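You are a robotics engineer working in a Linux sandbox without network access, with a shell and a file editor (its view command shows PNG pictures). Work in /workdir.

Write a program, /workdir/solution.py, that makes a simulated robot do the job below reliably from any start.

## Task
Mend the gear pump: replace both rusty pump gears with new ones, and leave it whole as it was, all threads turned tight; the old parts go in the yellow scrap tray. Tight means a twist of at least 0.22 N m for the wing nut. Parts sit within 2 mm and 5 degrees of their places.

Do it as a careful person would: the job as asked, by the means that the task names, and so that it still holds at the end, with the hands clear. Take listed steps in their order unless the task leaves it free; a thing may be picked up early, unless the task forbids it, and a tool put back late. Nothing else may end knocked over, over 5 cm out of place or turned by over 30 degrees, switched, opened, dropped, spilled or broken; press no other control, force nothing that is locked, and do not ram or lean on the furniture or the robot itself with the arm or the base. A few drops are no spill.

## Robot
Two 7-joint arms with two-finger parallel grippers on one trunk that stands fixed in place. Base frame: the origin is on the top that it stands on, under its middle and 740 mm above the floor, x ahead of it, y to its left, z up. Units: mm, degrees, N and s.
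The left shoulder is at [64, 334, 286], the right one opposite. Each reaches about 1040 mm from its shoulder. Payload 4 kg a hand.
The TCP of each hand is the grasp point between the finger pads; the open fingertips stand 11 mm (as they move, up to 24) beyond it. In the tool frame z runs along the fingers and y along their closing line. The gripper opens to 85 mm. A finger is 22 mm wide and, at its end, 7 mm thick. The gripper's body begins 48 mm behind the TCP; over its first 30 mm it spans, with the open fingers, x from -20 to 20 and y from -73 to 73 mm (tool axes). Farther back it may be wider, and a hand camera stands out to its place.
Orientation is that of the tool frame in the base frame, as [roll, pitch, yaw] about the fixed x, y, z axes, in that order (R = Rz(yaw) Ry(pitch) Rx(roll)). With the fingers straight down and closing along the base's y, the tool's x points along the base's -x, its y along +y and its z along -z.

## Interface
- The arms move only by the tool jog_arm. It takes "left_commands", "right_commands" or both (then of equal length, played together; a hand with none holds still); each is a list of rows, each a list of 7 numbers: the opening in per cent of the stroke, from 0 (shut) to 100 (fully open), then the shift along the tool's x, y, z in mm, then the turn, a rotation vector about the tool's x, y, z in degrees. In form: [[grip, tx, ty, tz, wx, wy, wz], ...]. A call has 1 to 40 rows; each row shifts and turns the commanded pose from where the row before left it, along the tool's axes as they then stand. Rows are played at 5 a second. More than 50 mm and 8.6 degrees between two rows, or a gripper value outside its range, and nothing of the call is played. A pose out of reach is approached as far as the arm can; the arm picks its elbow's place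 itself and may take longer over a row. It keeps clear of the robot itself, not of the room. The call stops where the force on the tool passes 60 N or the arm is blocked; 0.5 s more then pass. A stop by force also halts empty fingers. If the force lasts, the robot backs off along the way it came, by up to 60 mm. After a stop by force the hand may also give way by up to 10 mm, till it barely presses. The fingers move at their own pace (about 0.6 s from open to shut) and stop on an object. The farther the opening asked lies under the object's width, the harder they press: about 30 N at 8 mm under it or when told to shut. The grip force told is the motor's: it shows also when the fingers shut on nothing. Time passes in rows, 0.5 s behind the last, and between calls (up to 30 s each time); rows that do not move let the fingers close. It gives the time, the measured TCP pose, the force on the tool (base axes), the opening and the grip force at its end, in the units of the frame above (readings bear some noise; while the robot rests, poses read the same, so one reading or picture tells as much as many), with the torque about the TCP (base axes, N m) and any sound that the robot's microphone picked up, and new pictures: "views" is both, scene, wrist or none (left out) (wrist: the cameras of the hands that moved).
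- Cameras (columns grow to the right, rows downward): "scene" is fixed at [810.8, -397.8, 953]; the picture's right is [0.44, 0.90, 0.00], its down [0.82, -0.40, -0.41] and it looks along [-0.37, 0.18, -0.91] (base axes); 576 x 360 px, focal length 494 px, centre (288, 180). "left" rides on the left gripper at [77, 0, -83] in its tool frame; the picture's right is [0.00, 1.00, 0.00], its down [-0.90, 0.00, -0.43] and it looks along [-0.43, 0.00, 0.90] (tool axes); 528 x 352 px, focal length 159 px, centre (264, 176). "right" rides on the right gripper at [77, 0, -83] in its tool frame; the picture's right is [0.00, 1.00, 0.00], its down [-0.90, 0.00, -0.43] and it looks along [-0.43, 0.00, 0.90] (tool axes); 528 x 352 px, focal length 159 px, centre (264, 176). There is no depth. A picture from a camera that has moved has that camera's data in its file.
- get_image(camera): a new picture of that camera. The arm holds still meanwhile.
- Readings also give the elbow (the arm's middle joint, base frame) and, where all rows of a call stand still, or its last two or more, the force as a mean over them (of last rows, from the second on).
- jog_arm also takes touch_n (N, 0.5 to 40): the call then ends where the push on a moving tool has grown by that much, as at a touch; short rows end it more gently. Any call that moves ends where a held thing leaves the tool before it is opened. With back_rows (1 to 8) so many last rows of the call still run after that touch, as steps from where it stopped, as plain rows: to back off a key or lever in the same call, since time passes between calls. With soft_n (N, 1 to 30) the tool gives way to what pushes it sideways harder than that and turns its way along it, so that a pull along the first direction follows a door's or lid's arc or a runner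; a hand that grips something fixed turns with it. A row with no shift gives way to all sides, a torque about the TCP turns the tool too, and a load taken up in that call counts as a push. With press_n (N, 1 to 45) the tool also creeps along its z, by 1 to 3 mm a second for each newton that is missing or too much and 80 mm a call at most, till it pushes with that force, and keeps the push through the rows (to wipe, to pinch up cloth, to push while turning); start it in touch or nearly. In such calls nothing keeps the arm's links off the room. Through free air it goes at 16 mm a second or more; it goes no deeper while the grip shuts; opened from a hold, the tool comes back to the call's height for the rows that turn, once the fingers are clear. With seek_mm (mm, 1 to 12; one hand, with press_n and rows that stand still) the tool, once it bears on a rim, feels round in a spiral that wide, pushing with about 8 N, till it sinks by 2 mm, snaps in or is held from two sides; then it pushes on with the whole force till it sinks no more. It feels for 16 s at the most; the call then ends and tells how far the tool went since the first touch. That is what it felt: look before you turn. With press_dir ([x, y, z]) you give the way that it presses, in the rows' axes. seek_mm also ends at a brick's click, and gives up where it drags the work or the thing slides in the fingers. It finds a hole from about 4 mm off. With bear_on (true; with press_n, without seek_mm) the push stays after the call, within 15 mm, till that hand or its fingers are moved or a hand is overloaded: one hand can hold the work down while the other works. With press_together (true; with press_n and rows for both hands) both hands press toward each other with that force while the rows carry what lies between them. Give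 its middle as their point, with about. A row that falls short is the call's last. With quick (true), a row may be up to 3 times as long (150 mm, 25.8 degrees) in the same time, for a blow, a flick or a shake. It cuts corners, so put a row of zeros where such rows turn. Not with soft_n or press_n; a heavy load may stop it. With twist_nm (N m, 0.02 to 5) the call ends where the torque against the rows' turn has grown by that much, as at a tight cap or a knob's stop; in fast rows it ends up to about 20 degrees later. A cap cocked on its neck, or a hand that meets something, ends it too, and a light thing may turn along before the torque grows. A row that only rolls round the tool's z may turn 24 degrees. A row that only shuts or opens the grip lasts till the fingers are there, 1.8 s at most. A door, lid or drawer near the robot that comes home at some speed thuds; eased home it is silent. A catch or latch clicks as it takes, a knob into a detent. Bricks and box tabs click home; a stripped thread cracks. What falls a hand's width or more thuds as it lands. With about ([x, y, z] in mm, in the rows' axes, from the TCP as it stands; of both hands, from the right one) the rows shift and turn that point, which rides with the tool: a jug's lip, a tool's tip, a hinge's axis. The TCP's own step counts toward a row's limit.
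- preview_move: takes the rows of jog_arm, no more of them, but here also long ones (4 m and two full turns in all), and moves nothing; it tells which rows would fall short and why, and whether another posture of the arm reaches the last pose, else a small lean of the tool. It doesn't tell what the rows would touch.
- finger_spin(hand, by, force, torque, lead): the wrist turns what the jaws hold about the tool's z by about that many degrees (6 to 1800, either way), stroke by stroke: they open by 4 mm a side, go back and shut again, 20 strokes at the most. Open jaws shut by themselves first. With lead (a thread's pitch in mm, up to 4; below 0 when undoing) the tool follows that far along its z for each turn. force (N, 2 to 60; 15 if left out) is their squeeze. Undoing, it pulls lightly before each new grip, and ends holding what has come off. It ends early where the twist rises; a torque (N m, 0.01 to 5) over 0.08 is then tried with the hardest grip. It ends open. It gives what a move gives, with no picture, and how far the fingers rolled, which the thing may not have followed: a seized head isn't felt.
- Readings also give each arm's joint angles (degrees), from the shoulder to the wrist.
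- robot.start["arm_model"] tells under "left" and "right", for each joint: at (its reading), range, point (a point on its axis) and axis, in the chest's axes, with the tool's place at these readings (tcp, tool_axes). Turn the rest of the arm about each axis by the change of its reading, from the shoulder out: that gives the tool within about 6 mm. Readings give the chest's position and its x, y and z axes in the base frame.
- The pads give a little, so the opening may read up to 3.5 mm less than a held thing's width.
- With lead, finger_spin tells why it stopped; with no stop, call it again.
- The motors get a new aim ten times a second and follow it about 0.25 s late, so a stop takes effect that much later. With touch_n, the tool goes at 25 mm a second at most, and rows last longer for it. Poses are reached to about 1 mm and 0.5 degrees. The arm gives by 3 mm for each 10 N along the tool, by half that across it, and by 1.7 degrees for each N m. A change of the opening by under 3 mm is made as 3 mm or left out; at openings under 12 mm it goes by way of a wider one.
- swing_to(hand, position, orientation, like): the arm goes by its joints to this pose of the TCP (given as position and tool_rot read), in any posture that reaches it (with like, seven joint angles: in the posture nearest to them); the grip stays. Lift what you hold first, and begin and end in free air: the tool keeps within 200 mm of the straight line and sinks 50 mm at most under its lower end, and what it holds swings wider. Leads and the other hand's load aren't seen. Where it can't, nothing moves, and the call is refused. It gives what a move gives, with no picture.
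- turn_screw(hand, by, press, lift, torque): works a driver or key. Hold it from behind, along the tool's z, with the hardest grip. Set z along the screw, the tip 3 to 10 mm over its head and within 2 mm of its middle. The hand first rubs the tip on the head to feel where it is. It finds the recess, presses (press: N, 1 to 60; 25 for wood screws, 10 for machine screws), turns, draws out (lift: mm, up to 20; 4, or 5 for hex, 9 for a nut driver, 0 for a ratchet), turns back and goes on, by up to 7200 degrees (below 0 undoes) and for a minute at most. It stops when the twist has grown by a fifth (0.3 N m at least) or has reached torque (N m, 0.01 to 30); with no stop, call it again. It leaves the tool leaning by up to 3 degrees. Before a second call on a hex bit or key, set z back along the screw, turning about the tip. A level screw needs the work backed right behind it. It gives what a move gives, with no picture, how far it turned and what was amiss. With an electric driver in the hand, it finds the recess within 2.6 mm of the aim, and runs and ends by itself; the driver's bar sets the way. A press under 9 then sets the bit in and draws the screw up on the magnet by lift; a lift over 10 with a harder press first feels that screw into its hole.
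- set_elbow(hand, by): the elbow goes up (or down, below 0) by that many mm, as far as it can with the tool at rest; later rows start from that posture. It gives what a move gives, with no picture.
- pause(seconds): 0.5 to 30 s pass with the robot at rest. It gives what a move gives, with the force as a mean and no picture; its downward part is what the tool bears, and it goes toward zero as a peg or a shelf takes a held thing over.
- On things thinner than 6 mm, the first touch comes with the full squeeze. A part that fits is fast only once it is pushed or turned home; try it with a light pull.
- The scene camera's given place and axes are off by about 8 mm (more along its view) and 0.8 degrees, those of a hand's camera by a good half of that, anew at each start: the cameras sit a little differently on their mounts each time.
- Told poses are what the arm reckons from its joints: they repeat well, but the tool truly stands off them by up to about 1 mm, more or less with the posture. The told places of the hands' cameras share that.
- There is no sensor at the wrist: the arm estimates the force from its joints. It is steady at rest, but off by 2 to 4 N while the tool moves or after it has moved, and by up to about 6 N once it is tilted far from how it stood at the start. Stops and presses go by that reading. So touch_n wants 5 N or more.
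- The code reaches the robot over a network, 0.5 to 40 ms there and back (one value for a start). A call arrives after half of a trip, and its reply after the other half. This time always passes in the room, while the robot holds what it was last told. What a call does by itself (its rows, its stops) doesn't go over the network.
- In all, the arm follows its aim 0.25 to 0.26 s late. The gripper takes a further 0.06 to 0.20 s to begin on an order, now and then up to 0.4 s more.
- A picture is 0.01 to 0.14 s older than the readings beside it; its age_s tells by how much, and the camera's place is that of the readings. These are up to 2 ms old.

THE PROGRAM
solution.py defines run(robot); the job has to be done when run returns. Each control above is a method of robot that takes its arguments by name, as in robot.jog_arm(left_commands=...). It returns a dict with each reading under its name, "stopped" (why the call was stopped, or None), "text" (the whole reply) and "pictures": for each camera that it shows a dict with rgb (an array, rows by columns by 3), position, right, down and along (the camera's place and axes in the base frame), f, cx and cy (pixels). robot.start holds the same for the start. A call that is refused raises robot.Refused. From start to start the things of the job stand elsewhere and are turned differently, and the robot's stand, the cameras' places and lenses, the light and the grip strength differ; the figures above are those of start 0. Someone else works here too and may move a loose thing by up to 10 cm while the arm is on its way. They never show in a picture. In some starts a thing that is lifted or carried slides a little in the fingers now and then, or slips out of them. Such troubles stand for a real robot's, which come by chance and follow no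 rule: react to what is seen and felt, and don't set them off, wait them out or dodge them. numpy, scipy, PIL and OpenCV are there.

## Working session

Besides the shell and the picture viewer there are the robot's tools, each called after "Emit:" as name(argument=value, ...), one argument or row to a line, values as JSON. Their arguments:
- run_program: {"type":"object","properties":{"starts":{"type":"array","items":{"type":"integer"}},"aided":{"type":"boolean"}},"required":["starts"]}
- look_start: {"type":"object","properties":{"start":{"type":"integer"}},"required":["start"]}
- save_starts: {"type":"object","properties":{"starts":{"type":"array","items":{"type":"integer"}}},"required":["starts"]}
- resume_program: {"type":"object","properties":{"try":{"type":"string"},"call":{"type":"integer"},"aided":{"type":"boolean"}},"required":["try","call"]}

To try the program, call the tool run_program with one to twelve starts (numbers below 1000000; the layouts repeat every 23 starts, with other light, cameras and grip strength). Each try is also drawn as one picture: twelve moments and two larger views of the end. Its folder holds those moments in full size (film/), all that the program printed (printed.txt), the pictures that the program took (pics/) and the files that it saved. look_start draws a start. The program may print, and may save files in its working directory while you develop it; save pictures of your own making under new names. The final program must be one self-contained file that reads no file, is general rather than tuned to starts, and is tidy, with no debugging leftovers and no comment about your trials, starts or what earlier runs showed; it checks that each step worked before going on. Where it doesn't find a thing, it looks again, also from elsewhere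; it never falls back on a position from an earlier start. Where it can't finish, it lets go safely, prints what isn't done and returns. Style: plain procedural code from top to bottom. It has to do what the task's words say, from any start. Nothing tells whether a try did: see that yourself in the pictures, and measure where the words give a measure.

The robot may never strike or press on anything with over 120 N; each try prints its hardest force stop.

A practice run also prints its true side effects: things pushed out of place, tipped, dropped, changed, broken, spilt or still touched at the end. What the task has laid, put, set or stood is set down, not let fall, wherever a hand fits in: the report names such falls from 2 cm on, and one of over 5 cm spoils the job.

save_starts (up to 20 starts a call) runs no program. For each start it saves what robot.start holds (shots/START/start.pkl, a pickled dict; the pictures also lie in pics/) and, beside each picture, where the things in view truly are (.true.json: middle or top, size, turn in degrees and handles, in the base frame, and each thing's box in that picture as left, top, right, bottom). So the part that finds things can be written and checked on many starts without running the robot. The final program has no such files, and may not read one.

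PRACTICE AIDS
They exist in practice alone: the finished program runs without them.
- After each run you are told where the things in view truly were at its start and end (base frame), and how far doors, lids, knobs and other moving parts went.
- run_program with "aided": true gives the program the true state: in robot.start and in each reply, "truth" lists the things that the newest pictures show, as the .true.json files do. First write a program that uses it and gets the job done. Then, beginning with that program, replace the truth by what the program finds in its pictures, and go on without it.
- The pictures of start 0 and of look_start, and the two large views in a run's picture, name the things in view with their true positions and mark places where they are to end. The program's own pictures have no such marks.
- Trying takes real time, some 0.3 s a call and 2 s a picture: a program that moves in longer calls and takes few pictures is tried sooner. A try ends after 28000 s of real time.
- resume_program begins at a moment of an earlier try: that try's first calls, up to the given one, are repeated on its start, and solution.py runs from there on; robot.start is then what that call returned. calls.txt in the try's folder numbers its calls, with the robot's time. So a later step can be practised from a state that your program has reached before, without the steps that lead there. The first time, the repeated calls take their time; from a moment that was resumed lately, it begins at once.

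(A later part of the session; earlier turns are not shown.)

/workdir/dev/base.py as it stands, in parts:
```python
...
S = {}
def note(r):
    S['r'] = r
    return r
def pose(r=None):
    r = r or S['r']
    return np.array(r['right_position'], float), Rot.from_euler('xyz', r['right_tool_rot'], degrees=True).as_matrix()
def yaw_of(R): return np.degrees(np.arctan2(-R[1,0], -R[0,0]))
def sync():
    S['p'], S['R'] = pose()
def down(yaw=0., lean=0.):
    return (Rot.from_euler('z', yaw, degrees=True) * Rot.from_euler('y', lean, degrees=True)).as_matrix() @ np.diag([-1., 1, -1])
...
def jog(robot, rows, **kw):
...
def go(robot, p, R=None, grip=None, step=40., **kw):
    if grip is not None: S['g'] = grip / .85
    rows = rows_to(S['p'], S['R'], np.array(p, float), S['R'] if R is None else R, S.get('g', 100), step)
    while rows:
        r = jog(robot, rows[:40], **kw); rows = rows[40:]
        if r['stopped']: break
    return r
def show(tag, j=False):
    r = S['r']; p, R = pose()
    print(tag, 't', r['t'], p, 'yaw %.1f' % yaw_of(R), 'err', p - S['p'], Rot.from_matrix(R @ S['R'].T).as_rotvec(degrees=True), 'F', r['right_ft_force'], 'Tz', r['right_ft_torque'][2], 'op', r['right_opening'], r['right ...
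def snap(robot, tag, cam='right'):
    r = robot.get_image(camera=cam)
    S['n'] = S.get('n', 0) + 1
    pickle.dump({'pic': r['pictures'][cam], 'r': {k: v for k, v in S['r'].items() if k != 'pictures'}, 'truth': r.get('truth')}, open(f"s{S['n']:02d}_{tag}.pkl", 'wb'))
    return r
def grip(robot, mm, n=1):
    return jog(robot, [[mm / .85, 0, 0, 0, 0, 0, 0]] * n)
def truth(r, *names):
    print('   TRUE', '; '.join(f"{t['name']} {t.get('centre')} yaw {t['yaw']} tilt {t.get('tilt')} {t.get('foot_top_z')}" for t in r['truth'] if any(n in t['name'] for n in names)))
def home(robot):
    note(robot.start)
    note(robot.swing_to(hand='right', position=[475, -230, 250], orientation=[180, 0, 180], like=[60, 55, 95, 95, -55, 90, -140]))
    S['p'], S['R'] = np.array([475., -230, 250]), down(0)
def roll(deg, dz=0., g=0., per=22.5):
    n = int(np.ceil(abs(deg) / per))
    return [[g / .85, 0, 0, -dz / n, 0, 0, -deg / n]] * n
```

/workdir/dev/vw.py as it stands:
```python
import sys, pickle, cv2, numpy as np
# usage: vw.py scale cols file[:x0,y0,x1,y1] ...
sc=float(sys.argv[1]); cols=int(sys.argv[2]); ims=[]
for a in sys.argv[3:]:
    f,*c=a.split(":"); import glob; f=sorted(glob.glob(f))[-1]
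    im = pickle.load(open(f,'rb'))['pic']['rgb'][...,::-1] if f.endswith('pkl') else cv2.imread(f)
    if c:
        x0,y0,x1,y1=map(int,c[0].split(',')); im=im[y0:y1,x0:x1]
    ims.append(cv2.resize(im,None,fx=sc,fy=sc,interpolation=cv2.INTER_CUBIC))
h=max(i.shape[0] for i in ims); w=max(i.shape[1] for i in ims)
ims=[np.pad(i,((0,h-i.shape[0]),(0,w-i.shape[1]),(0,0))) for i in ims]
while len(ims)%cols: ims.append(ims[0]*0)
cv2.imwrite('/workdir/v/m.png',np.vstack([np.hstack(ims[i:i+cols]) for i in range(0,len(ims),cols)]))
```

```bash
cd /workdir; cat $(ls -d runs/* | tail -1)/printed.txt | head -30 | cut -c1-170
```

```text
home t 2.8 [ 474.6 -230.1  250.2] yaw -0.1 err [-0.4 -0.1  0.2] [ 0.1  0.2 -0.1] F [-0.9, -1.0, 1.3] Tz 0.08 op 85.0 0.1    
a [ 0.48 -0.7  -0.04] [0.33 0.41 0.39] [1.06 1.35 0.77]
b [ 0.53 -0.78 -0.03] [0.32 0.45 0.14] [0.96 1.31 0.28]
c [ 0.8  -0.53 -0.05] [0.3  0.36 0.27] [1.22 1.05 0.48]
d [ 0.8  -0.52 -0.05] [0.3  0.37 0.26] [1.22 1.05 0.48]
at t 69.2 [ 432.7 -184.1  112.2] yaw -0.0 err [ 0.7 -1.1  0.2] [-0.1  0.  -0. ] F [0.8, 0.5, 1.8] Tz -0.02 op 50.4 0.1    
turned 0 t 73.1 [ 431.9 -183.   111.6] yaw -179.8 err [-0.1   0.   -1.03] [-0.1 -0.   0.2] F [-3.0, 1.8, 0.4] Tz 0.03 op 16.1 29.2    
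   pull t 74.2 [ 432.  -183.   111.6] yaw -179.8 err [-0.    0.   -2.53] [-0.1  0.1  0.2] F [-1.1, 1.5, -2.1] Tz 0.08 op 16.1 30.4    
turned 1 t 82.8 [ 431.1 -182.9  113.8] yaw -179.9 err [-0.9   0.1   0.55] [-0.2 -0.   0.1] F [-3.9, 1.2, -0.1] Tz 0.06 op 16.1 29.6    
   TRUE wing nut [432.0, -183.0, 98.0] yaw -25.0 tilt 0 [87.0, 109.0]; wing nut [518.0, -183.0, 97.0] yaw 0.0 tilt 0 [86.0, 108.0]
   pull t 83.9 [ 431.1 -182.9  113.8] yaw -179.9 err [-0.9   0.1  -0.95] [-0.1  0.1  0.1] F [-2.9, 1.4, -4.7] Tz 0.04 op 16.1 30.0    
turned 2 t 92.6 [ 430.9 -183.3  114.5] yaw -179.7 err [-1.1  -0.3   0.62] [-0.1 -0.   0.3] F [-4.9, 1.3, 0.5] Tz 0.06 op 16.1 29.8    
   pull t 93.7 [ 430.9 -183.3  114.5] yaw -179.7 err [-1.1  -0.3  -0.88] [-0.  -0.   0.3] F [-3.5, 2.4, -4.5] Tz 0.09 op 16.1 29.7    
turned 3 t 103.2 [ 431.2 -183.2  115.2] yaw 179.9 err [-0.8 -0.2  0.7] [-0.2  0.1 -0.1] F [-4.0, 1.0, 0.7] Tz -0.1 op 16.1 29.6    
   TRUE wing nut [432.0, -183.0, 99.0] yaw -24.0 tilt 0 [89.0, 110.0]; wing nut [518.0, -183.0, 97.0] yaw 0.0 tilt 0 [86.0, 108.0]
   pull t 104.3 [ 431.3 -183.2  115.2] yaw -179.9 err [-0.7 -0.2 -0.8] [-0.2  0.2  0.1] F [-3.3, 1.2, -3.8] Tz -0.06 op 16.1 29.5    
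turned 4 t 113.2 [ 431.4 -183.2  116. ] yaw -179.8 err [-0.6  -0.2   0.87] [-0.1 -0.   0.2] F [-2.7, 0.3, -0.3] Tz -0.09 op 16.1 29.9    
   pull t 114.3 [ 431.4 -183.2  116. ] yaw -179.8 err [-0.6  -0.2  -0.63] [-0.1  0.1  0.2] F [-1.4, 0.8, -4.6] Tz -0.09 op 16.1 29.7    
turned 5 t 123.4 [ 431.6 -183.3  116.6] yaw -179.5 err [-0.4  -0.3   0.85] [0.1 0.1 0.5] F [-4.2, 0.5, -0.2] Tz 0.01 op 16.1 30.1    
   TRUE wing nut [432.0, -183.0, 101.0] yaw -24.0 tilt 0 [90.0, 112.0]; wing nut [518.0, -183.0, 97.0] yaw 0.0 tilt 0 [86.0, 108.0]
   pull t 124.5 [ 431.7 -183.3  116.6] yaw -179.5 err [-0.3  -0.3  -0.65] [0.1 0.1 0.5] F [-4.0, 0.5, -2.7] Tz 0.0 op 16.1 29.6    
turned 6 t 133.9 [ 431.2 -183.7  117.4] yaw -179.8 err [-0.8  -0.7   1.02] [0.  0.  0.2] F [-4.8, 1.7, 0.4] Tz -0.08 op 16.1 30.1    
   pull t 135.0 [ 431.3 -183.8  117.4] yaw -179.8 err [-0.7  -0.8  -0.48] [0.1 0.1 0.2] F [-3.6, 2.0, -4.0] Tz -0.06 op 16.1 29.6    
turned 7 t 143.8 [ 431.6 -183.4  118.6] yaw -179.6 err [-0.4 -0.4  1.6] [-0.2  0.1  0.4] F [-4.2, 0.9, -0.3] Tz -0.1 op 16.1 29.4    
   TRUE wing nut [432.0, -183.0, 102.0] yaw -23.0 tilt 0 [91.0, 113.0]; wing nut [518.0, -183.0, 97.0] yaw 0.0 tilt 0 [86.0, 108.0]
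   pull t 144.9 [ 431.6 -183.4  118.6] yaw -179.4 err [-0.4 -0.4  0.1] [-0.1  0.2  0.6] F [-1.9, 0.1, -2.6] Tz -0.06 op 16.1 30.2    
turned 8 t 153.7 [ 431.1 -183.8  119.3] yaw -179.7 err [-0.9  -0.8   1.67] [0.  0.  0.3] F [-4.5, -0.2, 0.0] Tz -0.09 op 16.1 29.9    
   pull t 154.8 [ 431.2 -183.8  119.3] yaw -179.6 err [-0.8  -0.8   0.17] [-0.   0.1  0.4] F [-3.0, -0.3, -4.0] Tz -0.1 op 16.1 29.8    
turned 9 t 164.3 [ 431.5 -183.6  119.8] yaw -180.0 err [-0.5  -0.6   1.55] [-0.1  0.   0. ] F [-3.1, 3.0, -0.2] Tz -0.02 op 16.1 29.3    
   TRUE wing nut [432.0, -183.0, 103.0] yaw -24.0 tilt 0 [92.0, 114.0]; wing nut [518.0, -183.0, 97.0] yaw 0.0 tilt 0 [86.0, 108.0]
```

```bash
cd /workdir; tail -2 runs/005_start0/calls.txt; cat > dev/e4.py <<'EOF'
def run(robot):
    note(robot.start); sync(); S['R'] = down(180); S['g'] = 0
    jog(robot, roll(-180)); show('rolled'); truth(snap(robot, 'nut'), 'wing')
    go(robot, [343, -285, 147]); go(robot, [343, -285, 70]); show('over'); snap(robot, 'overpin')
    go(robot, S['p'] - (pose()[0] - S['p']) - [0, 0, 8], step=2); show('over')
    go(robot, S['p'] - [0, 0, 32], step=2, touch_n=6); show('down'); truth(snap(robot, 'onpin'), 'wing')
    grip(robot, 30); go(robot, S['p'] + [0, 0, 40]); truth(snap(robot, 'left'), 'wing', 'body')
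    go(robot, [343, -285, 150]); go(robot, [518, -183.5, 150], down(90)); go(robot, [518, -183.5, 150], down(180)); go(robot, [518, -183.5, 112], step=10); show('at2')
    r = note(robot.finger_spin(hand='right', by=-360, force=30, lead=-1.25)); print(r['text']); sync(); truth(snap(robot, 'spun'), 'wing', 'body')
    r = note(robot.finger_spin(hand='right', by=-1800, force=30, lead=-1.25)); print(r['text']); sync(); truth(snap(robot, 'spun'), 'wing', 'body')
EOF
cat dev/base.py dev/e4.py > solution.py
```

```text
119 197.8 s jog_arm
120 197.8 s get_image
```

Emit:
resume_program(
  try="005_start0",
  call=120,
  aided=true,
)

```text
start 0: the program ran to its end; ended at 316 s after 19 calls; force stops 0; side effects: none; picture: runs/006_start0/film.png
truly, at the start (base frame, mm): new pump gear middle [519.0, -328.0, 37.0], turned 109.0 degrees; new pump gear middle [593.0, -329.0, 37.0], turned -110.0 degrees; bronze wear plate middle [475.0, -183.0, 64.0], turned 0.0 degrees; red pump cover middle [475.0, -183.0, 79.0], turned 0.0 degrees; wing nut middle [432.0, -183.0, 97.0], turned 0.0 degrees; wing nut middle [518.0, -183.0, 97.0], turned 0.0 degrees; scrap top [690.0, -140.0, 16.0], turned 0.0 degrees; gear pump leaflet middle [506.0, 101.0, 133.0], turned 8.0 degrees; red pump body middle [475.0, -183.0, 56.0], turned 0.0 degrees; gear pump job board middle [475.0, -195.0, 11.0], turned 0.0 degrees
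truly, at the end (base frame, mm): new pump gear middle [519.0, -328.0, 37.0], turned 109.0 degrees; new pump gear middle [593.0, -329.0, 37.0], turned -110.0 degrees; bronze wear plate middle [475.0, -183.0, 64.0], turned 0.0 degrees; red pump cover middle [475.0, -183.0, 79.0], turned 1.0 degrees; wing nut middle [344.0, -285.0, 23.0], turned -24.0 degrees; wing nut middle [518.0, -183.0, 98.0], turned -115.0 degrees; scrap top [690.0, -140.0, 16.0], turned 0.0 degrees; red pump body middle [475.0, -183.0, 56.0], turned 0.0 degrees; gear pump job board middle [475.0, -195.0, 11.0], turned 0.0 degrees; yellow scrap tray middle [690.0, -140.0, 26.0], turned 0.0 degrees; gear pump leaflet middle [506.0, 101.0, 133.0], turned 8.0 degrees
hand): the force on the tool changed by as much as was asked; the  
   TRUE wing nut [344.0, -285.0, 23.0] yaw -24.0 tilt 0 [12.0, 34.0]; wing nut [518.0, -183.0, 97.0] yaw 0.0 tilt 0 [86.0, 108.0]
   TRUE wing nut [344.0, -285.0, 23.0] yaw -24.0 tilt 0 [12.0, 34.0]; wing nut [518.0, -183.0, 97.0] yaw 0.0 tilt 0 [86.0, 108.0]; red pump body [475.0, -184.0, 56.0] yaw 0.0 tilt 0 [12.0, 100.0]
at2 t 219.2 [ 517.6 -182.9  111.8] yaw 179.9 err [-0.4  0.6 -0.2] [-0.1  0.1 -0.1] F [0.1, -1.0, 1.4] Tz 0.04 op 30.4 0.0    
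t: 247.8
left_position: [459.6, -3.1, 384.5]
left_tool_rot: [-179.9, 0.0, 179.9]
left_ft_force: [0.1, -0.5, -0.1]
left_mean force: [0.04, -0.52, -0.02]
left_ft_torque: [0.05, 0.01, -0.03]
left_opening: 85.0
left_gripper_force: 0.1
left_joint angles: [40.6, 29.7, 2.0, 52.6, -1.0, 97.7, 141.0]
left_elbow: [221.9, 197.9, 651.1]
right_position: [518.5, -183.4, 114.1]
right_tool_rot: [-179.8, 0.0, 180.0]
right_ft_force: [-0.3, 0.3, 1.1]
right_mean force: [-0.41, 0.2, 0.98]
right_ft_torque: [-0.16, 0.06, 0.09]
right_opening: 24.5
right_gripper_force: 0.1
right_joint angles: [-3.7, 40.6, -34.6, 94.5, 27.4, 53.7, 138.9]
right_elbow: [329.8, -354.0, 608.0]
chest position: [0.1, -0.0, 285.9]
chest axes: [[1.0, 0.0, 0.0], [0.0, 1.0, 0.0], [0.0, 0.0, 1.0]]
fingers rolled: -360.0
strokes: 3
   TRUE wing nut [344.0, -285.0, 23.0] yaw -24.0 tilt 0 [12.0, 34.0]; wing nut [518.0, -183.0, 98.0] yaw -154.0 tilt 0 [87.0, 109.0]; red pump body [475.0, -184.0, 56.0] yaw 0.0 tilt 0 [12.0, 100.0]
t: 315.9
left_position: [459.6, -3.1, 384.5]
left_tool_rot: [-179.9, 0.0, 179.9]
left_ft_force: [0.1, -0.5, -0.1]
left_mean force: [0.02, -0.49, -0.01]
left_ft_torque: [0.06, 0.01, -0.05]
left_opening: 85.0
left_gripper_force: 0.0
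left_joint angles: [40.6, 29.7, 1.9, 52.6, -1.0, 97.7, 141.0]
left_elbow: [221.9, 199.0, 651.1]
right_position: [518.5, -183.5, 116.6]
right_tool_rot: [-179.7, -0.1, -140.2]
right_ft_force: [-0.7, -0.6, 0.1]
right_mean force: [-0.71, -0.51, 0.0]
right_ft_torque: [0.03, 0.0, -0.03]
right_opening: 24.5
right_gripper_force: 0.0
right_joint angles: [-12.8, 47.0, -52.7, 94.1, 42.1, 60.7, 166.9]
right_elbow: [355.1, -405.0, 577.1]
chest position: [0.1, -0.0, 285.9]
chest axes: [[1.0, 0.0, 0.0], [0.0, 1.0, 0.0], [0.0, 0.0, 1.0]]
fingers rolled: -760.0
strokes: 5
   TRUE wing nut [344.0, -285.0, 23.0] yaw -24.0 tilt 0 [12.0, 34.0]; wing nut [518.0, -183.0, 98.0] yaw -115.0 tilt 0 [87.0, 109.0]; red pump body [475.0, -183.0, 56.0] yaw 0.0 tilt 0 [12.0, 100.0]
```

```bash
cd /workdir; cat >> dev/base.py <<'EOF'
def trim(robot, p, R=None, n=3, tol=.3):
    p = np.array(p, float)
    go(robot, p, R)
    for i in range(n):
        e = pose()[0] - p
        if np.abs(e).max() < tol: break
        S['p'] = S['p'] + .7 * e
        go(robot, p)
def descend(robot, p, h=12):
    p = np.array(p, float)
    go(robot, p + [0, 0, h], step=15)
    for f in (.6, .3, 0):
        S['p'] = S['p'] + .8 * (pose()[0] - S['p'])
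        go(robot, p + [0, 0, h * f], step=3)
def unscrew(robot, x, y):
    go(robot, [x, y, 145], down(0), grip=50); descend(robot, [x, y, 112]); show('at nut', True)
    for i in range(16):
        jog(robot, [[0] * 7] + roll(180, dz=.625))
        if i >= 10:
            z0 = pose()[0][2]
            jog(robot, [[0, 0, 0, -2.5, 0, 0, 0], [0] * 7, [0] * 7]); show('   pull %d' % i)
            if pose()[0][2] - z0 > 1.5 and S['r']['right_ft_force'][2] > -4: break
            jog(robot, [[0, 0, 0, 2.5, 0, 0, 0]])
        jog(robot, [[50 / .85] + [0] * 6] + roll(-180, g=50))
        if i % 3 == 0: show('back %d' % i, True)
    go(robot, S['p'] + [0, 0, 25], step=5); jog(robot, roll(-180)); show('nut off', True)
EOF
cat > dev/e5.py <<'EOF'
def run(robot):
    home(robot); show('home')
    for x, pin in ((432, 343), (518, 275)):
        unscrew(robot, x, -183)
        go(robot, [pin, -285, 150], down(0)); descend(robot, [pin, -285, 50]); show('over')
        go(robot, S['p'] - [0, 0, 20], step=2, touch_n=6); show('down')
        grip(robot, 30); go(robot, S['p'] + [0, 0, 40]); truth(snap(robot, 'left'), 'wing', 'body')
        go(robot, [pin, -285, 150])
    go(robot, [475, -183, 150], grip=70); snap(robot, 'cover')
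    descend(robot, [475, -183, 92]); show('cover'); grip(robot, 0); show('shut'); snap(robot, 'coverheld')
    go(robot, S['p'] + [0, 0, 40], step=3, touch_n=15); show('lifted'); truth(snap(robot, 'coverup'), 'cover', 'plate', 'body', 'rusty')
    go(robot, [310, -121, 140]); descend(robot, [310, -121, 52]); show('over')
    go(robot, S['p'] - [0, 0, 20], step=2, touch_n=8); show('down')
    grip(robot, 70); go(robot, S['p'] + [0, 0, 100]); truth(snap(robot, 'left'), 'cover', 'plate', 'body', 'rusty')
    go(robot, [475, -183, 150], grip=75); snap(robot, 'plate'); go(robot, [540, -183, 130]); snap(robot, 'plate'); go(robot, [475, -183, 130]); 
    descend(robot, [475, -183, 79]); show('plate'); grip(robot, 0); show('shut'); snap(robot, 'plateheld')
    go(robot, S['p'] + [0, 0, 50], step=3, touch_n=15); show('lifted'); truth(snap(robot, 'plateup'), 'cover', 'plate', 'body', 'rusty')
    go(robot, [310, -205, 140]); descend(robot, [310, -205, 48]); show('over')
    go(robot, S['p'] - [0, 0, 20], step=2, touch_n=8); show('down')
    grip(robot, 70); go(robot, S['p'] + [0, 0, 100]); truth(snap(robot, 'left'), 'cover', 'plate', 'body', 'rusty')
    go(robot, [475, -183, 130], grip=85); snap(robot, 'open'); go(robot, [545, -183, 90]); truth(snap(robot, 'open'), 'rusty'); go(robot, [475, -183, 130]); 
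    go(robot, [475, -183, 130], down(90)); go(robot, [475, -183, 115]); snap(robot, 'open90')
    print(robot.get_image(camera='scene')['truth'])
EOF
cat dev/base.py dev/e5.py > solution.py
```

```text
(no output)
```

Emit:
run_program(
  starts=[0],
  aided=true,
)

```text
start 0: the program ran to its end; ended at 288 s after 145 calls; force stops 0; side effects: none; picture: runs/007_start0/film.png
truly, at the start (base frame, mm): new pump gear middle [519.0, -328.0, 37.0], turned 109.0 degrees; new pump gear middle [593.0, -329.0, 37.0], turned -110.0 degrees; bronze wear plate middle [475.0, -183.0, 64.0], turned 0.0 degrees; red pump cover middle [475.0, -183.0, 79.0], turned 0.0 degrees; wing nut middle [432.0, -183.0, 97.0], turned 0.0 degrees; wing nut middle [518.0, -183.0, 97.0], turned 0.0 degrees; scrap top [690.0, -140.0, 16.0], turned 0.0 degrees; gear pump leaflet middle [506.0, 101.0, 133.0], turned 8.0 degrees; red pump body middle [475.0, -183.0, 56.0], turned 0.0 degrees; gear pump job board middle [475.0, -195.0, 11.0], turned 0.0 degrees
truly, at the end (base frame, mm): new pump gear middle [519.0, -328.0, 37.0], turned 109.0 degrees; new pump gear middle [593.0, -329.0, 37.0], turned -110.0 degrees; bronze wear plate middle [309.0, -205.0, 26.0], turned 0.0 degrees; red pump cover middle [310.0, -121.0, 33.0], turned 0.0 degrees; wing nut middle [344.0, -285.0, 23.0], turned -25.0 degrees; wing nut middle [284.0, -265.0, 19.0], turned -10.0 degrees; rusty pump gear middle [460.0, -184.0, 56.0], turned 0.0 degrees; rusty pump gear middle [490.0, -184.0, 56.0], turned 15.0 degrees; scrap top [690.0, -140.0, 16.0], turned 0.0 degrees; red pump body middle [475.0, -183.0, 56.0], turned 0.0 degrees; gear pump job board middle [475.0,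 -195.0, 11.0], turned 0.0 degrees; yellow scrap tray middle [690.0, -140.0, 26.0], turned 0.0 degrees; gear pump leaflet middle [506.0, 101.0, 133.0], turned 8.0 degrees
30.1    
down t 277.2 [ 309.5 -204.5   40.9] yaw -0.0 err [-0.5  0.5  0. ] [ 0.2  0.8 -0. ] F [-0.3, 0.4, -0.2] Tz 0.18 op 56.0 29.5  stopped in row 5 (right hand): the force on the tool changed by as much as was asked; the   
   TRUE bronze wear plate [309.0, -205.0, 26.0] yaw 0.0 tilt 0 [22.0, 30.0]; red pump cover [310.0, -121.0, 33.0] yaw 0.0 tilt 0 [22.0, 43.0]; rusty pump gear [460.0, -184.0, 56.0] yaw 0.0 tilt 0 [31.0, 80.0]; rusty pump gear [490.0, -184.0, 56.0] yaw 15.0 tilt 0 [31.0, 80.0]; red pump body [475.0, -183.0, 56.0] yaw 0.0 tilt 0 [12.0, 100.0]
   TRUE rusty pump gear [460.0, -184.0, 56.0] yaw 0.0 tilt 0 [31.0, 80.0]; rusty pump gear [490.0, -184.0, 56.0] yaw 15.0 tilt 0 [31.0, 80.0]
[{'name': 'new pump gear', 'centre': [519.0, -328.0, 37.0], 'size': [34.0, 34.0, 49.0], 'yaw': 109.0, 'tilt': 0, 'foot_top_z': [12.0, 61.0]}, {'name': 'new pump gear', 'centre': [593.0, -329.0, 37.0], 'size': [34.0, 34.0, 49.0], 'yaw': -110.0, 'tilt': 0, 'foot_top_z': [12.0, 61.0]}, {'name': 'bronze wear plate', 'centre': [309.0, -205.0, 26.0], 'size': [114.0, 56.0, 8.0], 'yaw': 0.0, 'tilt': 0, 'foot_top_z': [22.0, 30.0]}, {'name': 'red pump cover', 'centre': [310.0, -121.0, 33.0], 'size': [108.0, 50.0, 21.0], 'yaw': 0.0, 'tilt': 0, 'foot_top_z': [22.0, 43.0]}, {'name': 'wing nut', 'centre': [344.0, -285.0, 23.0], 'size': [38.0, 16.0, 22.0], 'yaw': -25.0, 'tilt': 0, 'foot_top_z': [12.0, 34.0]}, {'name': 'wing nut', 'centre': [284.0, -265.0, 19.0], 'size': [38.0, 16.0, 22.0], 'yaw': -10.0, 'tilt': 118, 'foot_top_z': [7.0, 31.0]}, {'name': 'rusty pump gear', 'centre': [460.0, -184.0, 56.0], 'size': [34.0, 34.0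, 49.0], 'yaw': 0.0, 'tilt': 0, 'foot_top_z': [31.0, 80.0]}, {'name': 'rusty pump gear', 'centre': [490.0, -184.0, 56.0], 'size': [34.0, 34.0, 49.0], 'yaw': 15.0, 'tilt': 0, 'foot_top_z': [31.0, 80.0]}, {'name': 'scrap', 'top': [690.0, -140.0, 16.0], 'size': [144.0, 114.0], 'yaw': 0.0}, {'name': 'red pump body', 'centre': [475.0, -183.0, 56.0], 'size': [150.0, 104.0, 88.0], 'yaw': 0.0, 'tilt': 0, 'foot_top_z': [12.0, 100.0]}, {'name': 'gear pump job board', 'centre': [475.0, -195.0, 11.0], 'size': [680.0, 300.0, 22.0], 'yaw': 0.0, 'tilt': 0, 'foot_top_z': [0.0, 22.0]}, {'name': 'yellow scrap tray', 'centre': [690.0, -140.0, 26.0], 'size': [150.0, 120.0, 28.0], 'yaw': 0.0, 'tilt': 0, 'foot_top_z': [12.0, 40.0]}, {'name': 'gear pump leaflet', 'centre': [506.0, 101.0, 133.0], 'size': [420.0, 193.0, 265.0], 'yaw': 8.0, 'tilt': 0, 'foot_top_z': [0.0, 265.0]}]
```

```bash
cd /workdir; cat $(ls -d runs/* | tail -1)/printed.txt | head -36 | cut -c1-200
```

```text
home t 2.8 [ 474.5 -230.4  249.7] yaw 0.0 err [-0.5 -0.4 -0.3] [-0.   0.2  0. ] F [-0.5, -1.5, 1.3] Tz 0.16 op 85.0 0.1    
at nut t 7.8 [ 432.3 -182.8  112.2] yaw 0.0 err [0.3 0.2 0.2] [ 0.1  0.2 -0. ] F [-0.2, -0.5, 0.7] Tz 0.09 op 50.4 0.1 [70.1, 60.6, 90.3, 113.1, -62.5, 79.3, -139.6]   
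back 0 t 14.8 [ 432.3 -183.5  112.8] yaw 0.1 err [ 0.3  -0.5   0.17] [-0.1 -0.   0.1] F [0.1, -0.5, 0.9] Tz 0.07 op 49.7 0.1 [70.3, 60.8, 90.7, 113.3, -62.5, 79.4, -139.4]   
back 3 t 34.5 [ 431.9 -182.4  116. ] yaw 0.1 err [-0.1  0.6  1.5] [-0.1 -0.2  0.1] F [0.1, 1.2, 1.2] Tz 0.2 op 50.4 0.0 [70.7, 60.3, 90.9, 113.2, -62.1, 79.3, -139.8]   
back 6 t 55.5 [ 431.9 -183.9  117.9] yaw -0.2 err [-0.1  -0.9   1.53] [ 0.1 -0.  -0.2] F [-0.2, -0.1, 1.2] Tz 0.12 op 50.4 0.2 [70.4, 59.7, 90.6, 113.1, -61.7, 79.1, -140.1]   
back 9 t 75.2 [ 432.1 -182.3  120.3] yaw -0.0 err [0.1  0.7  2.05] [-0.1 -0.1 -0. ] F [0.3, -0.9, 1.0] Tz -0.09 op 50.4 0.1 [70.8, 59.4, 90.6, 112.8, -61.2, 78.9, -140.6]   
   pull 10 t 79.8 [ 432.4 -183.3  120.6] yaw -179.8 err [ 0.4  -0.3  -0.78] [0.  0.  0.2] F [4.1, 1.9, -4.6] Tz -0.08 op 16.1 29.6    
   pull 11 t 88.0 [ 431.7 -183.2  121.9] yaw -179.9 err [-0.3 -0.2 -0.1] [-0.   0.2  0.1] F [1.9, 1.0, -6.8] Tz 0.07 op 16.1 29.7    
   pull 12 t 96.5 [ 432.  -183.5  125.1] yaw -179.9 err [ 0.   -0.5   2.47] [-0.2  0.1  0.1] F [0.4, 0.1, -1.6] Tz 0.02 op 16.1 30.4    
nut off t 101.5 [ 431.5 -182.2  150.3] yaw -0.1 err [-0.5   0.8   2.68] [-0.1 -0.1 -0.1] F [-0.4, 0.5, 0.0] Tz -0.06 op 16.1 30.4 [71.8, 55.0, 91.6, 110.7, -56.4, 79.4, -143.8]   
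over t 107.8 [ 342.8 -285.    49.5] yaw 0.0 err [-0.2  0.  -0.5] [-0.2 -0.1 -0. ] F [-0.1, -1.4, 0.4] Tz 0.02 op 16.1 30.1    
down t 109.8 [ 343.5 -285.2   40. ] yaw 0.0 err [ 0.5 -0.2  0. ] [-0.2 -0.1 -0. ] F [1.3, -1.7, 1.4] Tz 0.03 op 16.1 29.7  stopped in row 7 (right hand): the force on the tool changed by as much as wa
   TRUE wing nut [344.0, -285.0, 23.0] yaw -25.0 tilt 0 [12.0, 34.0]; wing nut [518.0, -183.0, 97.0] yaw 0.0 tilt 0 [86.0, 108.0]; red pump body [475.0, -183.0, 56.0] yaw 0.0 tilt 0 [12.0, 100.0]
at nut t 118.8 [ 518.5 -183.3  111.8] yaw 0.0 err [ 0.5 -0.3 -0.2] [0.  0.1 0. ] F [0.5, -0.6, 2.6] Tz 0.01 op 50.4 0.2 [59.1, 60.5, 81.2, 97.2, -61.1, 78.9, -147.1]   
back 0 t 125.9 [ 517.9 -183.   112.7] yaw 0.1 err [-0.1   0.    0.08] [0.2 0.  0.1] F [-0.5, -0.3, 0.3] Tz -0.06 op 50.8 0.0 [59.2, 60.5, 81.6, 97.4, -61.4, 79.1, -146.6]   
back 3 t 145.8 [ 518.4 -182.7  115.3] yaw -0.0 err [0.4 0.3 0.8] [-0.  -0.2 -0. ] F [0.3, -0.2, 1.1] Tz -0.12 op 50.8 0.0 [59.4, 60.2, 81.7, 97.3, -61.1, 79.0, -147.1]   
back 6 t 165.9 [ 518.3 -182.6  116.6] yaw 0.0 err [0.3  0.4  0.22] [-0.3 -0.2 -0. ] F [1.5, -0.3, 1.0] Tz 0.06 op 50.4 0.0 [59.5, 59.9, 81.4, 97.0, -60.4, 78.7, -147.7]   
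back 9 t 186.9 [ 518.2 -182.   119.3] yaw -0.0 err [0.2  1.   1.05] [ 0.  0. -0.] F [-0.4, -0.1, 1.0] Tz 0.03 op 50.4 0.0 [59.2, 59.5, 81.3, 96.7, -60.1, 79.1, -147.8]   
   pull 10 t 191.3 [ 518.  -183.3  119.6] yaw -180.0 err [ 0.   -0.3  -1.78] [-0.2  0.1  0. ] F [1.7, -3.7, -4.5] Tz -0.06 op 16.1 30.0    
   pull 11 t 200.8 [ 518.1 -183.4  120.8] yaw -179.9 err [ 0.1 -0.4 -1.2] [-0.1  0.3  0.1] F [0.4, 0.6, -5.8] Tz -0.08 op 16.1 29.5    
   pull 12 t 210.9 [ 517.8 -183.7  123.9] yaw 179.9 err [-0.2  -0.7   1.28] [-0.  -0.1 -0.1] F [0.8, -1.2, -1.6] Tz -0.12 op 16.1 30.1    
nut off t 215.1 [ 518.  -182.1  149.5] yaw -0.1 err [0.   0.9  1.88] [-0.1 -0.3 -0.1] F [0.1, -0.1, 0.0] Tz -0.07 op 16.1 30.1 [59.9, 56.4, 82.6, 95.0, -56.7, 80.7, -150.0]   
over t 225.4 [ 279.8 -283.3   71.9] yaw -0.1 err [ 4.8  1.7 21.9] [ 0.   0.5 -0.1] F [-1.1, -0.8, 0.7] Tz -0.06 op 16.1 29.5    
down t 228.1 [ 282.5 -283.    56.5] yaw -0.1 err [ 7.5  2.  26.5] [ 0.   0.5 -0.1] F [-0.3, -0.9, -0.2] Tz 0.06 op 16.1 29.9    
   TRUE wing nut [344.0, -285.0, 23.0] yaw -25.0 tilt 0 [12.0, 34.0]; wing nut [284.0, -265.0, 19.0] yaw -10.0 tilt 118 [7.0, 31.0]; red pump body [475.0, -183.0, 56.0] yaw 0.0 tilt 0 [12.0, 100.0]
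cover t 240.7 [ 475.5 -183.3   92.5] yaw -0.1 err [ 0.5 -0.3  0.5] [ 0.1  0.7 -0.1] F [0.3, 0.0, 1.6] Tz 0.07 op 70.3 0.2    
shut t 242.3 [ 475.4 -183.4   92.3] yaw -0.1 err [ 0.4 -0.4  0.3] [ 0.1  0.7 -0.1] F [0.4, -0.5, 1.9] Tz 0.04 op 50.0 30.1    
lifted t 245.7 [ 475.1 -183.2  133.3] yaw -0.1 err [ 0.1 -0.2  1.3] [ 0.1  0.7 -0.1] F [0.6, -0.8, -3.7] Tz 0.07 op 50.0 30.3    
   TRUE bronze wear plate [475.0, -183.0, 64.0] yaw 0.0 tilt 0 [60.0, 68.0]; red pump cover [475.0, -183.0, 120.0] yaw 0.0 tilt 0 [109.0, 130.0]; red pump body [475.0, -183.0, 56.0] yaw 0.0 tilt 0 [12
over t 251.9 [ 310.1 -121.2   52.4] yaw -0.1 err [ 0.1 -0.2  0.4] [ 0.1  0.7 -0.1] F [0.2, 0.7, 1.6] Tz 0.1 op 50.0 30.0    
down t 253.0 [ 310.  -121.4   52.5] yaw -0.1 err [ 0.  -0.4  0.5] [ 0.1  0.7 -0.1] F [0.7, 0.0, -0.7] Tz 0.11 op 50.0 30.2  stopped in row 3 (right hand): the force on the tool changed by as much as w
   TRUE bronze wear plate [475.0, -183.0, 64.0] yaw 0.0 tilt 0 [60.0, 68.0]; red pump cover [310.0, -121.0, 33.0] yaw 0.0 tilt 0 [22.0, 43.0]; rusty pump gear [460.0, -183.0, 56.0] yaw 0.0 tilt 0 [31.
plate t 263.9 [ 475.1 -184.3   79.2] yaw -0.1 err [ 0.1 -1.3  0.2] [ 0.2  0.7 -0.1] F [-0.2, -0.1, 0.6] Tz 0.16 op 75.6 0.1    
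shut t 265.3 [ 475.1 -184.    79.3] yaw -0.1 err [ 0.1 -1.   0.3] [ 0.3  0.7 -0.1] F [-0.7, -0.3, 0.6] Tz 0.2 op 56.0 29.9    
lifted t 269.2 [ 475.5 -183.   128.8] yaw -0.1 err [ 0.5 -0.  -0.2] [ 0.3  0.7 -0.1] F [1.0, -0.3, -3.5] Tz 0.05 op 56.0 29.6    
   TRUE bronze wear plate [475.0, -183.0, 114.0] yaw 0.0 tilt 0 [110.0, 118.0]; red pump cover [310.0, -121.0, 33.0] yaw 0.0 tilt 0 [22.0, 43.0]; rusty pump gear [460.0, -184.0, 56.0] yaw 0.0 tilt 0 [
```

```bash
cd /workdir/runs/007_start0; ls *.pkl | tr '\n' ' '; python3 ../../dev/vw.py 3 3 s04*.pkl:180,110,360,300 s05*.pkl:180,110,360,300 s08*.pkl:180,20,360,210 s10*.pkl:180,110,360,300 s13*.pkl:180,30,360,220 s14*.pkl:180,110,360,300
```

```text
s01_left.pkl s02_left.pkl s03_cover.pkl s04_coverheld.pkl s05_coverup.pkl s06_left.pkl s07_plate.pkl s08_plate.pkl s09_plateheld.pkl s10_plateup.pkl s11_left.pkl s12_open.pkl s13_open.pkl s14_open90.pkl 
```

View /workdir/v/m.png

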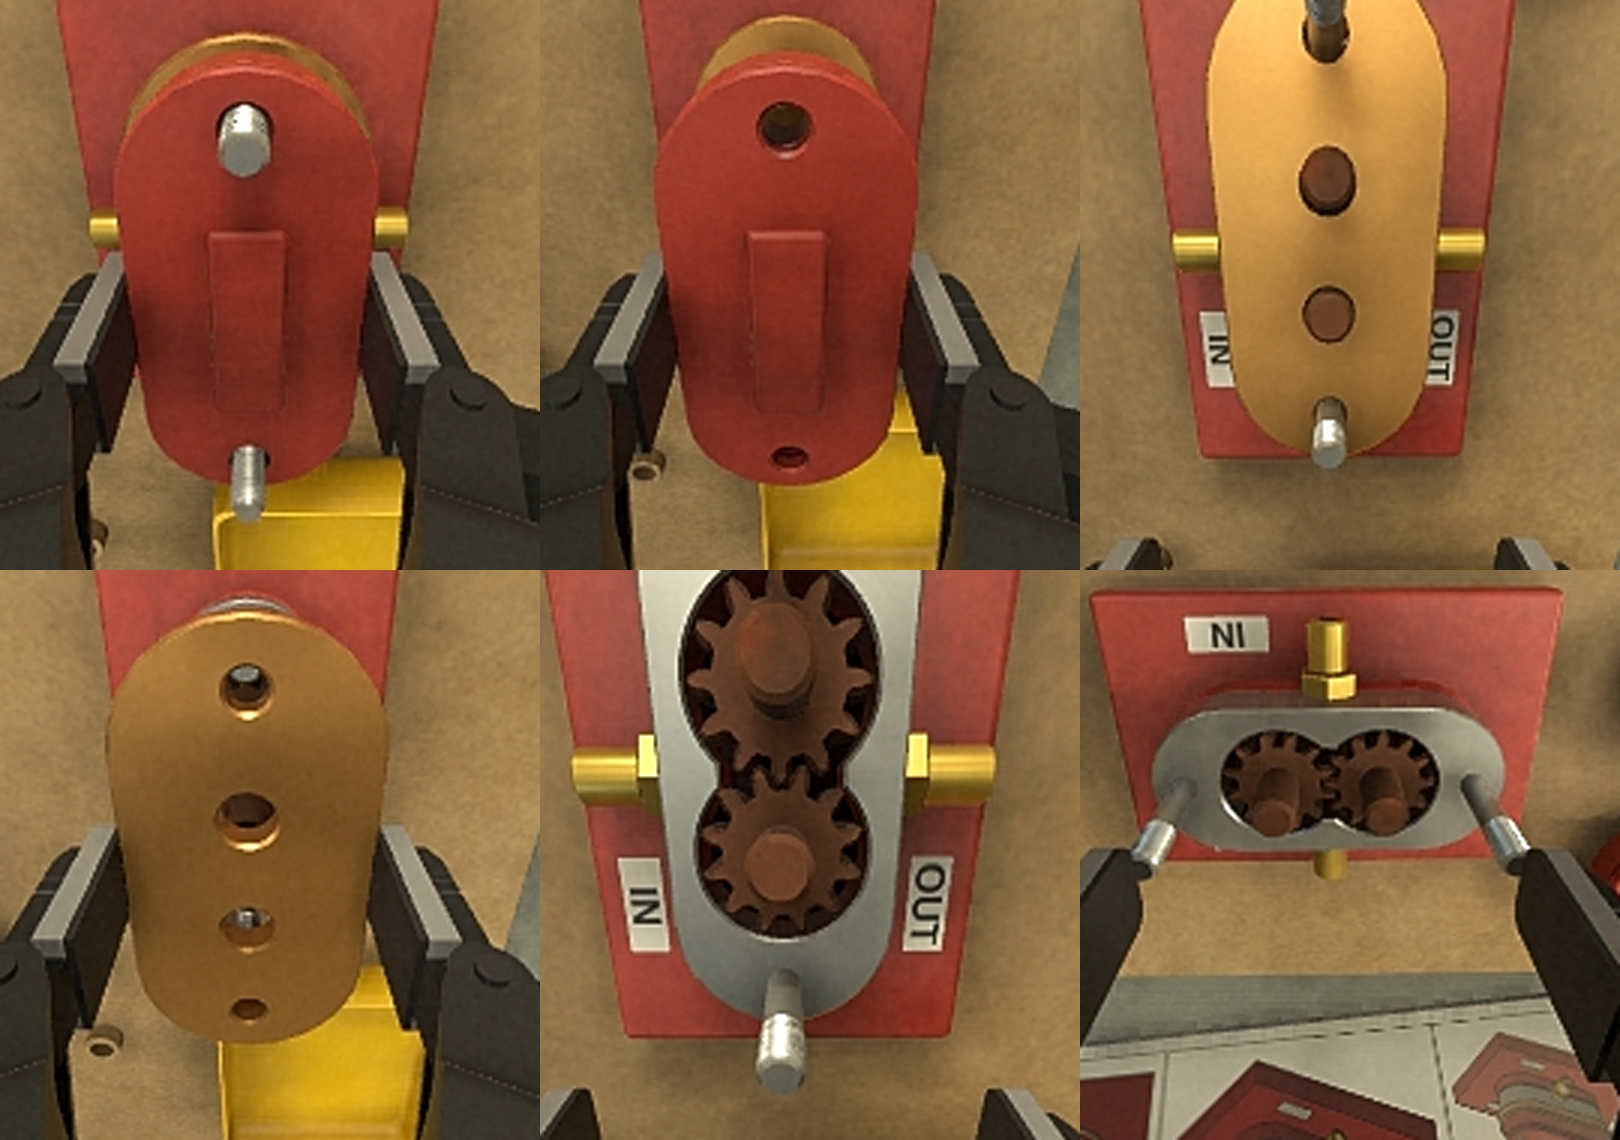

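```bash
cd /workdir; python3 - <<'EOF'
s=open('dev/base.py').read()
s=s.replace('''def descend(robot, p, h=12):
    p = np.array(p, float)
    go(robot, p + [0, 0, h], step=15)
    for f in (.6, .3, 0):
        S['p'] = S['p'] + .8 * (pose()[0] - S['p'])
        go(robot, p + [0, 0, h * f], step=3)''','''def blend(k=.8):
    p, R = pose()
    S['p'] = S['p'] + k * (p - S['p'])
    S['R'] = Rot.from_rotvec(k * Rot.from_matrix(R @ S['R'].T).as_rotvec()).as_matrix() @ S['R']
def descend(robot, p, h=12, R=None):
    p = np.array(p, float); R = down(round(yaw_of(S['R']))) if R is None else R
    go(robot, p + [0, 0, h], R, step=15)
    for f in (.6, .3, 0):
        blend()
        go(robot, p + [0, 0, h * f], R, step=3)''')
open('dev/base.py','w').write(s)
EOF
cat > dev/e6.py <<'EOF'
def run(robot):
    note(robot.start) if 'right_position' in robot.start else note(robot.pause(seconds=.5))
    sync(); S['g'] = 100
    go(robot, [475, -183, 140], down(0), grip=28)
    for x, ty in ((460, -165), (490, -115)):
        go(robot, [x, -183.5, 140], grip=28)
        descend(robot, [x, -183.5, 88]); show('stub'); grip(robot, 0); show('shut'); snap(robot, 'oldheld')
        go(robot, S['p'] + [0, 0, 75], step=4, touch_n=15); show('lifted'); truth(snap(robot, 'oldup'), 'body', 'rusty')
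        go(robot, [690, ty, 165]); descend(robot, [690, ty, 82]); go(robot, S['p'] - [0, 0, 20], step=2, touch_n=6); show('down')
        grip(robot, 30); go(robot, S['p'] + [0, 0, 80]); truth(snap(robot, 'left'), 'body', 'rusty')
    go(robot, [475, -183, 130], grip=85); snap(robot, 'empty'); go(robot, [545, -183, 90]); snap(robot, 'empty'); go(robot, [545, -183, 140])
    go(robot, [519, -328, 140], down(109 - 90), grip=30); descend(robot, [519, -328, 69]); show('new'); snap(robot, 'prenew'); grip(robot, 0); show('shut'); truth(snap(robot, 'newheld'), 'new')
    go(robot, S['p'] + [0, 0, 100]); truth(snap(robot, 'newup'), 'new')
    go(robot, [460, -183, 170], down(0)); truth(snap(robot, 'newover'), 'new', 'body')
    go(robot, [460, -130, 330], down(0)); truth(snap(robot, 'side', 'left'), 'new')
    go(robot, [460, -183, 170], down(0))
    descend(robot, [460, -183.3, 122]); show('above'); truth(snap(robot, 'newover'), 'new', 'body')
    go(robot, S['p'] - [0, 0, 40], step=2, touch_n=8); show('in'); truth(snap(robot, 'newin'), 'new', 'body')
    grip(robot, 28); go(robot, S['p'] + [0, 0, 60]); truth(snap(robot, 'newleft'), 'new', 'body')
    go(robot, [593, -329, 150], down(-110 + 120), grip=30); descend(robot, [593, -329, 69]); show('new'); grip(robot, 0); show('shut'); truth(snap(robot, 'newheld'), 'new')
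    go(robot, S['p'] + [0, 0, 100]); truth(snap(robot, 'newup'), 'new')
    go(robot, [490, -183, 170], down(15)); truth(snap(robot, 'newover'), 'new', 'body')
    descend(robot, [490, -183.3, 122]); show('above'); truth(snap(robot, 'newover'), 'new', 'body')
    go(robot, S['p'] - [0, 0, 40], step=2, touch_n=8); show('in'); truth(snap(robot, 'newin'), 'new', 'body')
    grip(robot, 28); go(robot, S['p'] + [0, 0, 60]); truth(snap(robot, 'newleft'), 'new', 'body')
EOF
cat dev/base.py dev/e6.py > solution.py
```

```text
(no output)
```

Emit:
resume_program(
  try="007_start0",
  call=145,
  aided=true,
)

```text
start 0: the program ran to its end; ended at 404 s after 88 calls; force stops 0; side effects: gp worn1 was dropped, not set down; picture: runs/008_start0/film.png
truly, at the start (base frame, mm): new pump gear middle [519.0, -328.0, 37.0], turned 109.0 degrees; new pump gear middle [593.0, -329.0, 37.0], turned -110.0 degrees; bronze wear plate middle [475.0, -183.0, 64.0], turned 0.0 degrees; red pump cover middle [475.0, -183.0, 79.0], turned 0.0 degrees; wing nut middle [432.0, -183.0, 97.0], turned 0.0 degrees; wing nut middle [518.0, -183.0, 97.0], turned 0.0 degrees; scrap top [690.0, -140.0, 16.0], turned 0.0 degrees; gear pump leaflet middle [506.0, 101.0, 133.0], turned 8.0 degrees; red pump body middle [475.0, -183.0, 56.0], turned 0.0 degrees; gear pump job board middle [475.0, -195.0, 11.0], turned 0.0 degrees
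truly, at the end (base frame, mm): new pump gear middle [460.0, -183.0, 56.0], turned 90.0 degrees; new pump gear middle [490.0, -184.0, 56.0], turned -107.0 degrees; bronze wear plate middle [309.0, -205.0, 26.0], turned 0.0 degrees; red pump cover middle [310.0, -121.0, 33.0], turned 0.0 degrees; wing nut middle [344.0, -285.0, 23.0], turned -25.0 degrees; wing nut middle [284.0, -265.0, 19.0], turned -10.0 degrees; rusty pump gear middle [690.0, -164.0, 41.0], turned 3.0 degrees; rusty pump gear middle [669.0, -137.0, 33.0], turned 161.0 degrees; scrap top [690.0, -140.0, 16.0], turned 0.0 degrees; red pump body middle [475.0, -183.0, 56.0], turned 0.0 degrees; gear pump job board middle [475.0, -195.0, 11.0], turned 0.0 degrees; yellow scrap tray middle [690.0, -140.0, 26.0], turned 0.0 degrees; gear pump leaflet middle [506.0, 101.0, 133.0], turned 8.0 degrees
t 1 [64.0, 113.0]; new pump gear [593.0, -329.0, 37.0] yaw -110.0 tilt 0 [12.0, 61.0]; red pump body [475.0, -183.0, 56.0] yaw 0.0 tilt 0 [12.0, 100.0]
in t 378.1 [ 459.7 -183.2   88.9] yaw -0.3 err [-0.3  0.1  0. ] [-0.  -0.1 -0.3] F [-1.3, 0.4, 0.9] Tz 0.18 op 11.9 29.5  stopped in row 20 (right hand): the force on the tool changed by as much as was asked; the  
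   TRUE new pump gear [460.0, -183.0, 56.0] yaw 90.0 tilt 0 [31.0, 80.0]; new pump gear [593.0, -329.0, 37.0] yaw -110.0 tilt 0 [12.0, 61.0]; red pump body [475.0, -183.0, 56.0] yaw 0.0 tilt 0 [12.0, 100.0]
   TRUE new pump gear [460.0, -183.0, 56.0] yaw 90.0 tilt 0 [31.0, 80.0]; new pump gear [593.0, -329.0, 37.0] yaw -110.0 tilt 0 [12.0, 61.0]; red pump body [475.0, -183.0, 56.0] yaw 0.0 tilt 0 [12.0, 100.0]
new t 386.2 [ 593.3 -328.9   68.9] yaw 10.3 err [ 0.3  0.1 -0.1] [0.28 0.15 0.3 ] F [-0.5, -0.8, 0.5] Tz 0.01 op 31.1 0.0    
shut t 387.4 [ 593.3 -329.1   68.9] yaw 10.3 err [ 0.3 -0.1 -0.1] [0.28 0.15 0.3 ] F [-0.3, -0.9, 0.8] Tz 0.02 op 11.9 29.5    
   TRUE new pump gear [460.0, -183.0, 56.0] yaw 90.0 tilt 0 [31.0, 80.0]; new pump gear [593.0, -329.0, 37.0] yaw -110.0 tilt 0 [12.0, 61.0]
   TRUE new pump gear [460.0, -183.0, 56.0] yaw 90.0 tilt 0 [31.0, 80.0]; new pump gear [593.0, -329.0, 135.0] yaw -110.0 tilt 0 [110.0, 160.0]
   TRUE new pump gear [460.0, -183.0, 56.0] yaw 90.0 tilt 0 [31.0, 80.0]; new pump gear [490.0, -184.0, 135.0] yaw -107.0 tilt 0 [111.0, 160.0]; red pump body [475.0, -183.0, 56.0] yaw 0.0 tilt 0 [12.0, 100.0]
above t 396.4 [ 490.4 -183.1  122.2] yaw 14.9 err [0.4 0.2 0.2] [-0.12 -0.34 -0.1 ] F [0.9, -0.4, -0.3] Tz 0.02 op 11.5 30.0    
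   TRUE new pump gear [460.0, -183.0, 56.0] yaw 90.0 tilt 0 [31.0, 80.0]; new pump gear [490.0, -183.0, 87.0] yaw -107.0 tilt 0 [63.0, 112.0]; red pump body [475.0, -183.0, 56.0] yaw 0.0 tilt 0 [12.0, 100.0]
in t 400.8 [ 490.3 -183.4   90.4] yaw 14.9 err [ 0.3 -0.1  0. ] [-0.05 -0.22 -0.1 ] F [-1.1, -0.5, 1.4] Tz 0.06 op 11.5 29.5  stopped in row 19 (right hand): the force on the tool changed by as much as was asked; the  
   TRUE new pump gear [460.0, -183.0, 56.0] yaw 90.0 tilt 0 [31.0, 80.0]; new pump gear [490.0, -184.0, 56.0] yaw -107.0 tilt 0 [31.0, 80.0]; red pump body [475.0, -183.0, 56.0] yaw 0.0 tilt 0 [12.0, 100.0]
   TRUE new pump gear [460.0, -183.0, 56.0] yaw 90.0 tilt 0 [31.0, 80.0]; new pump gear [490.0, -184.0, 56.0] yaw -107.0 tilt 0 [31.0, 80.0]; red pump body [475.0, -183.0, 56.0] yaw 0.0 tilt 0 [12.0, 100.0]
```

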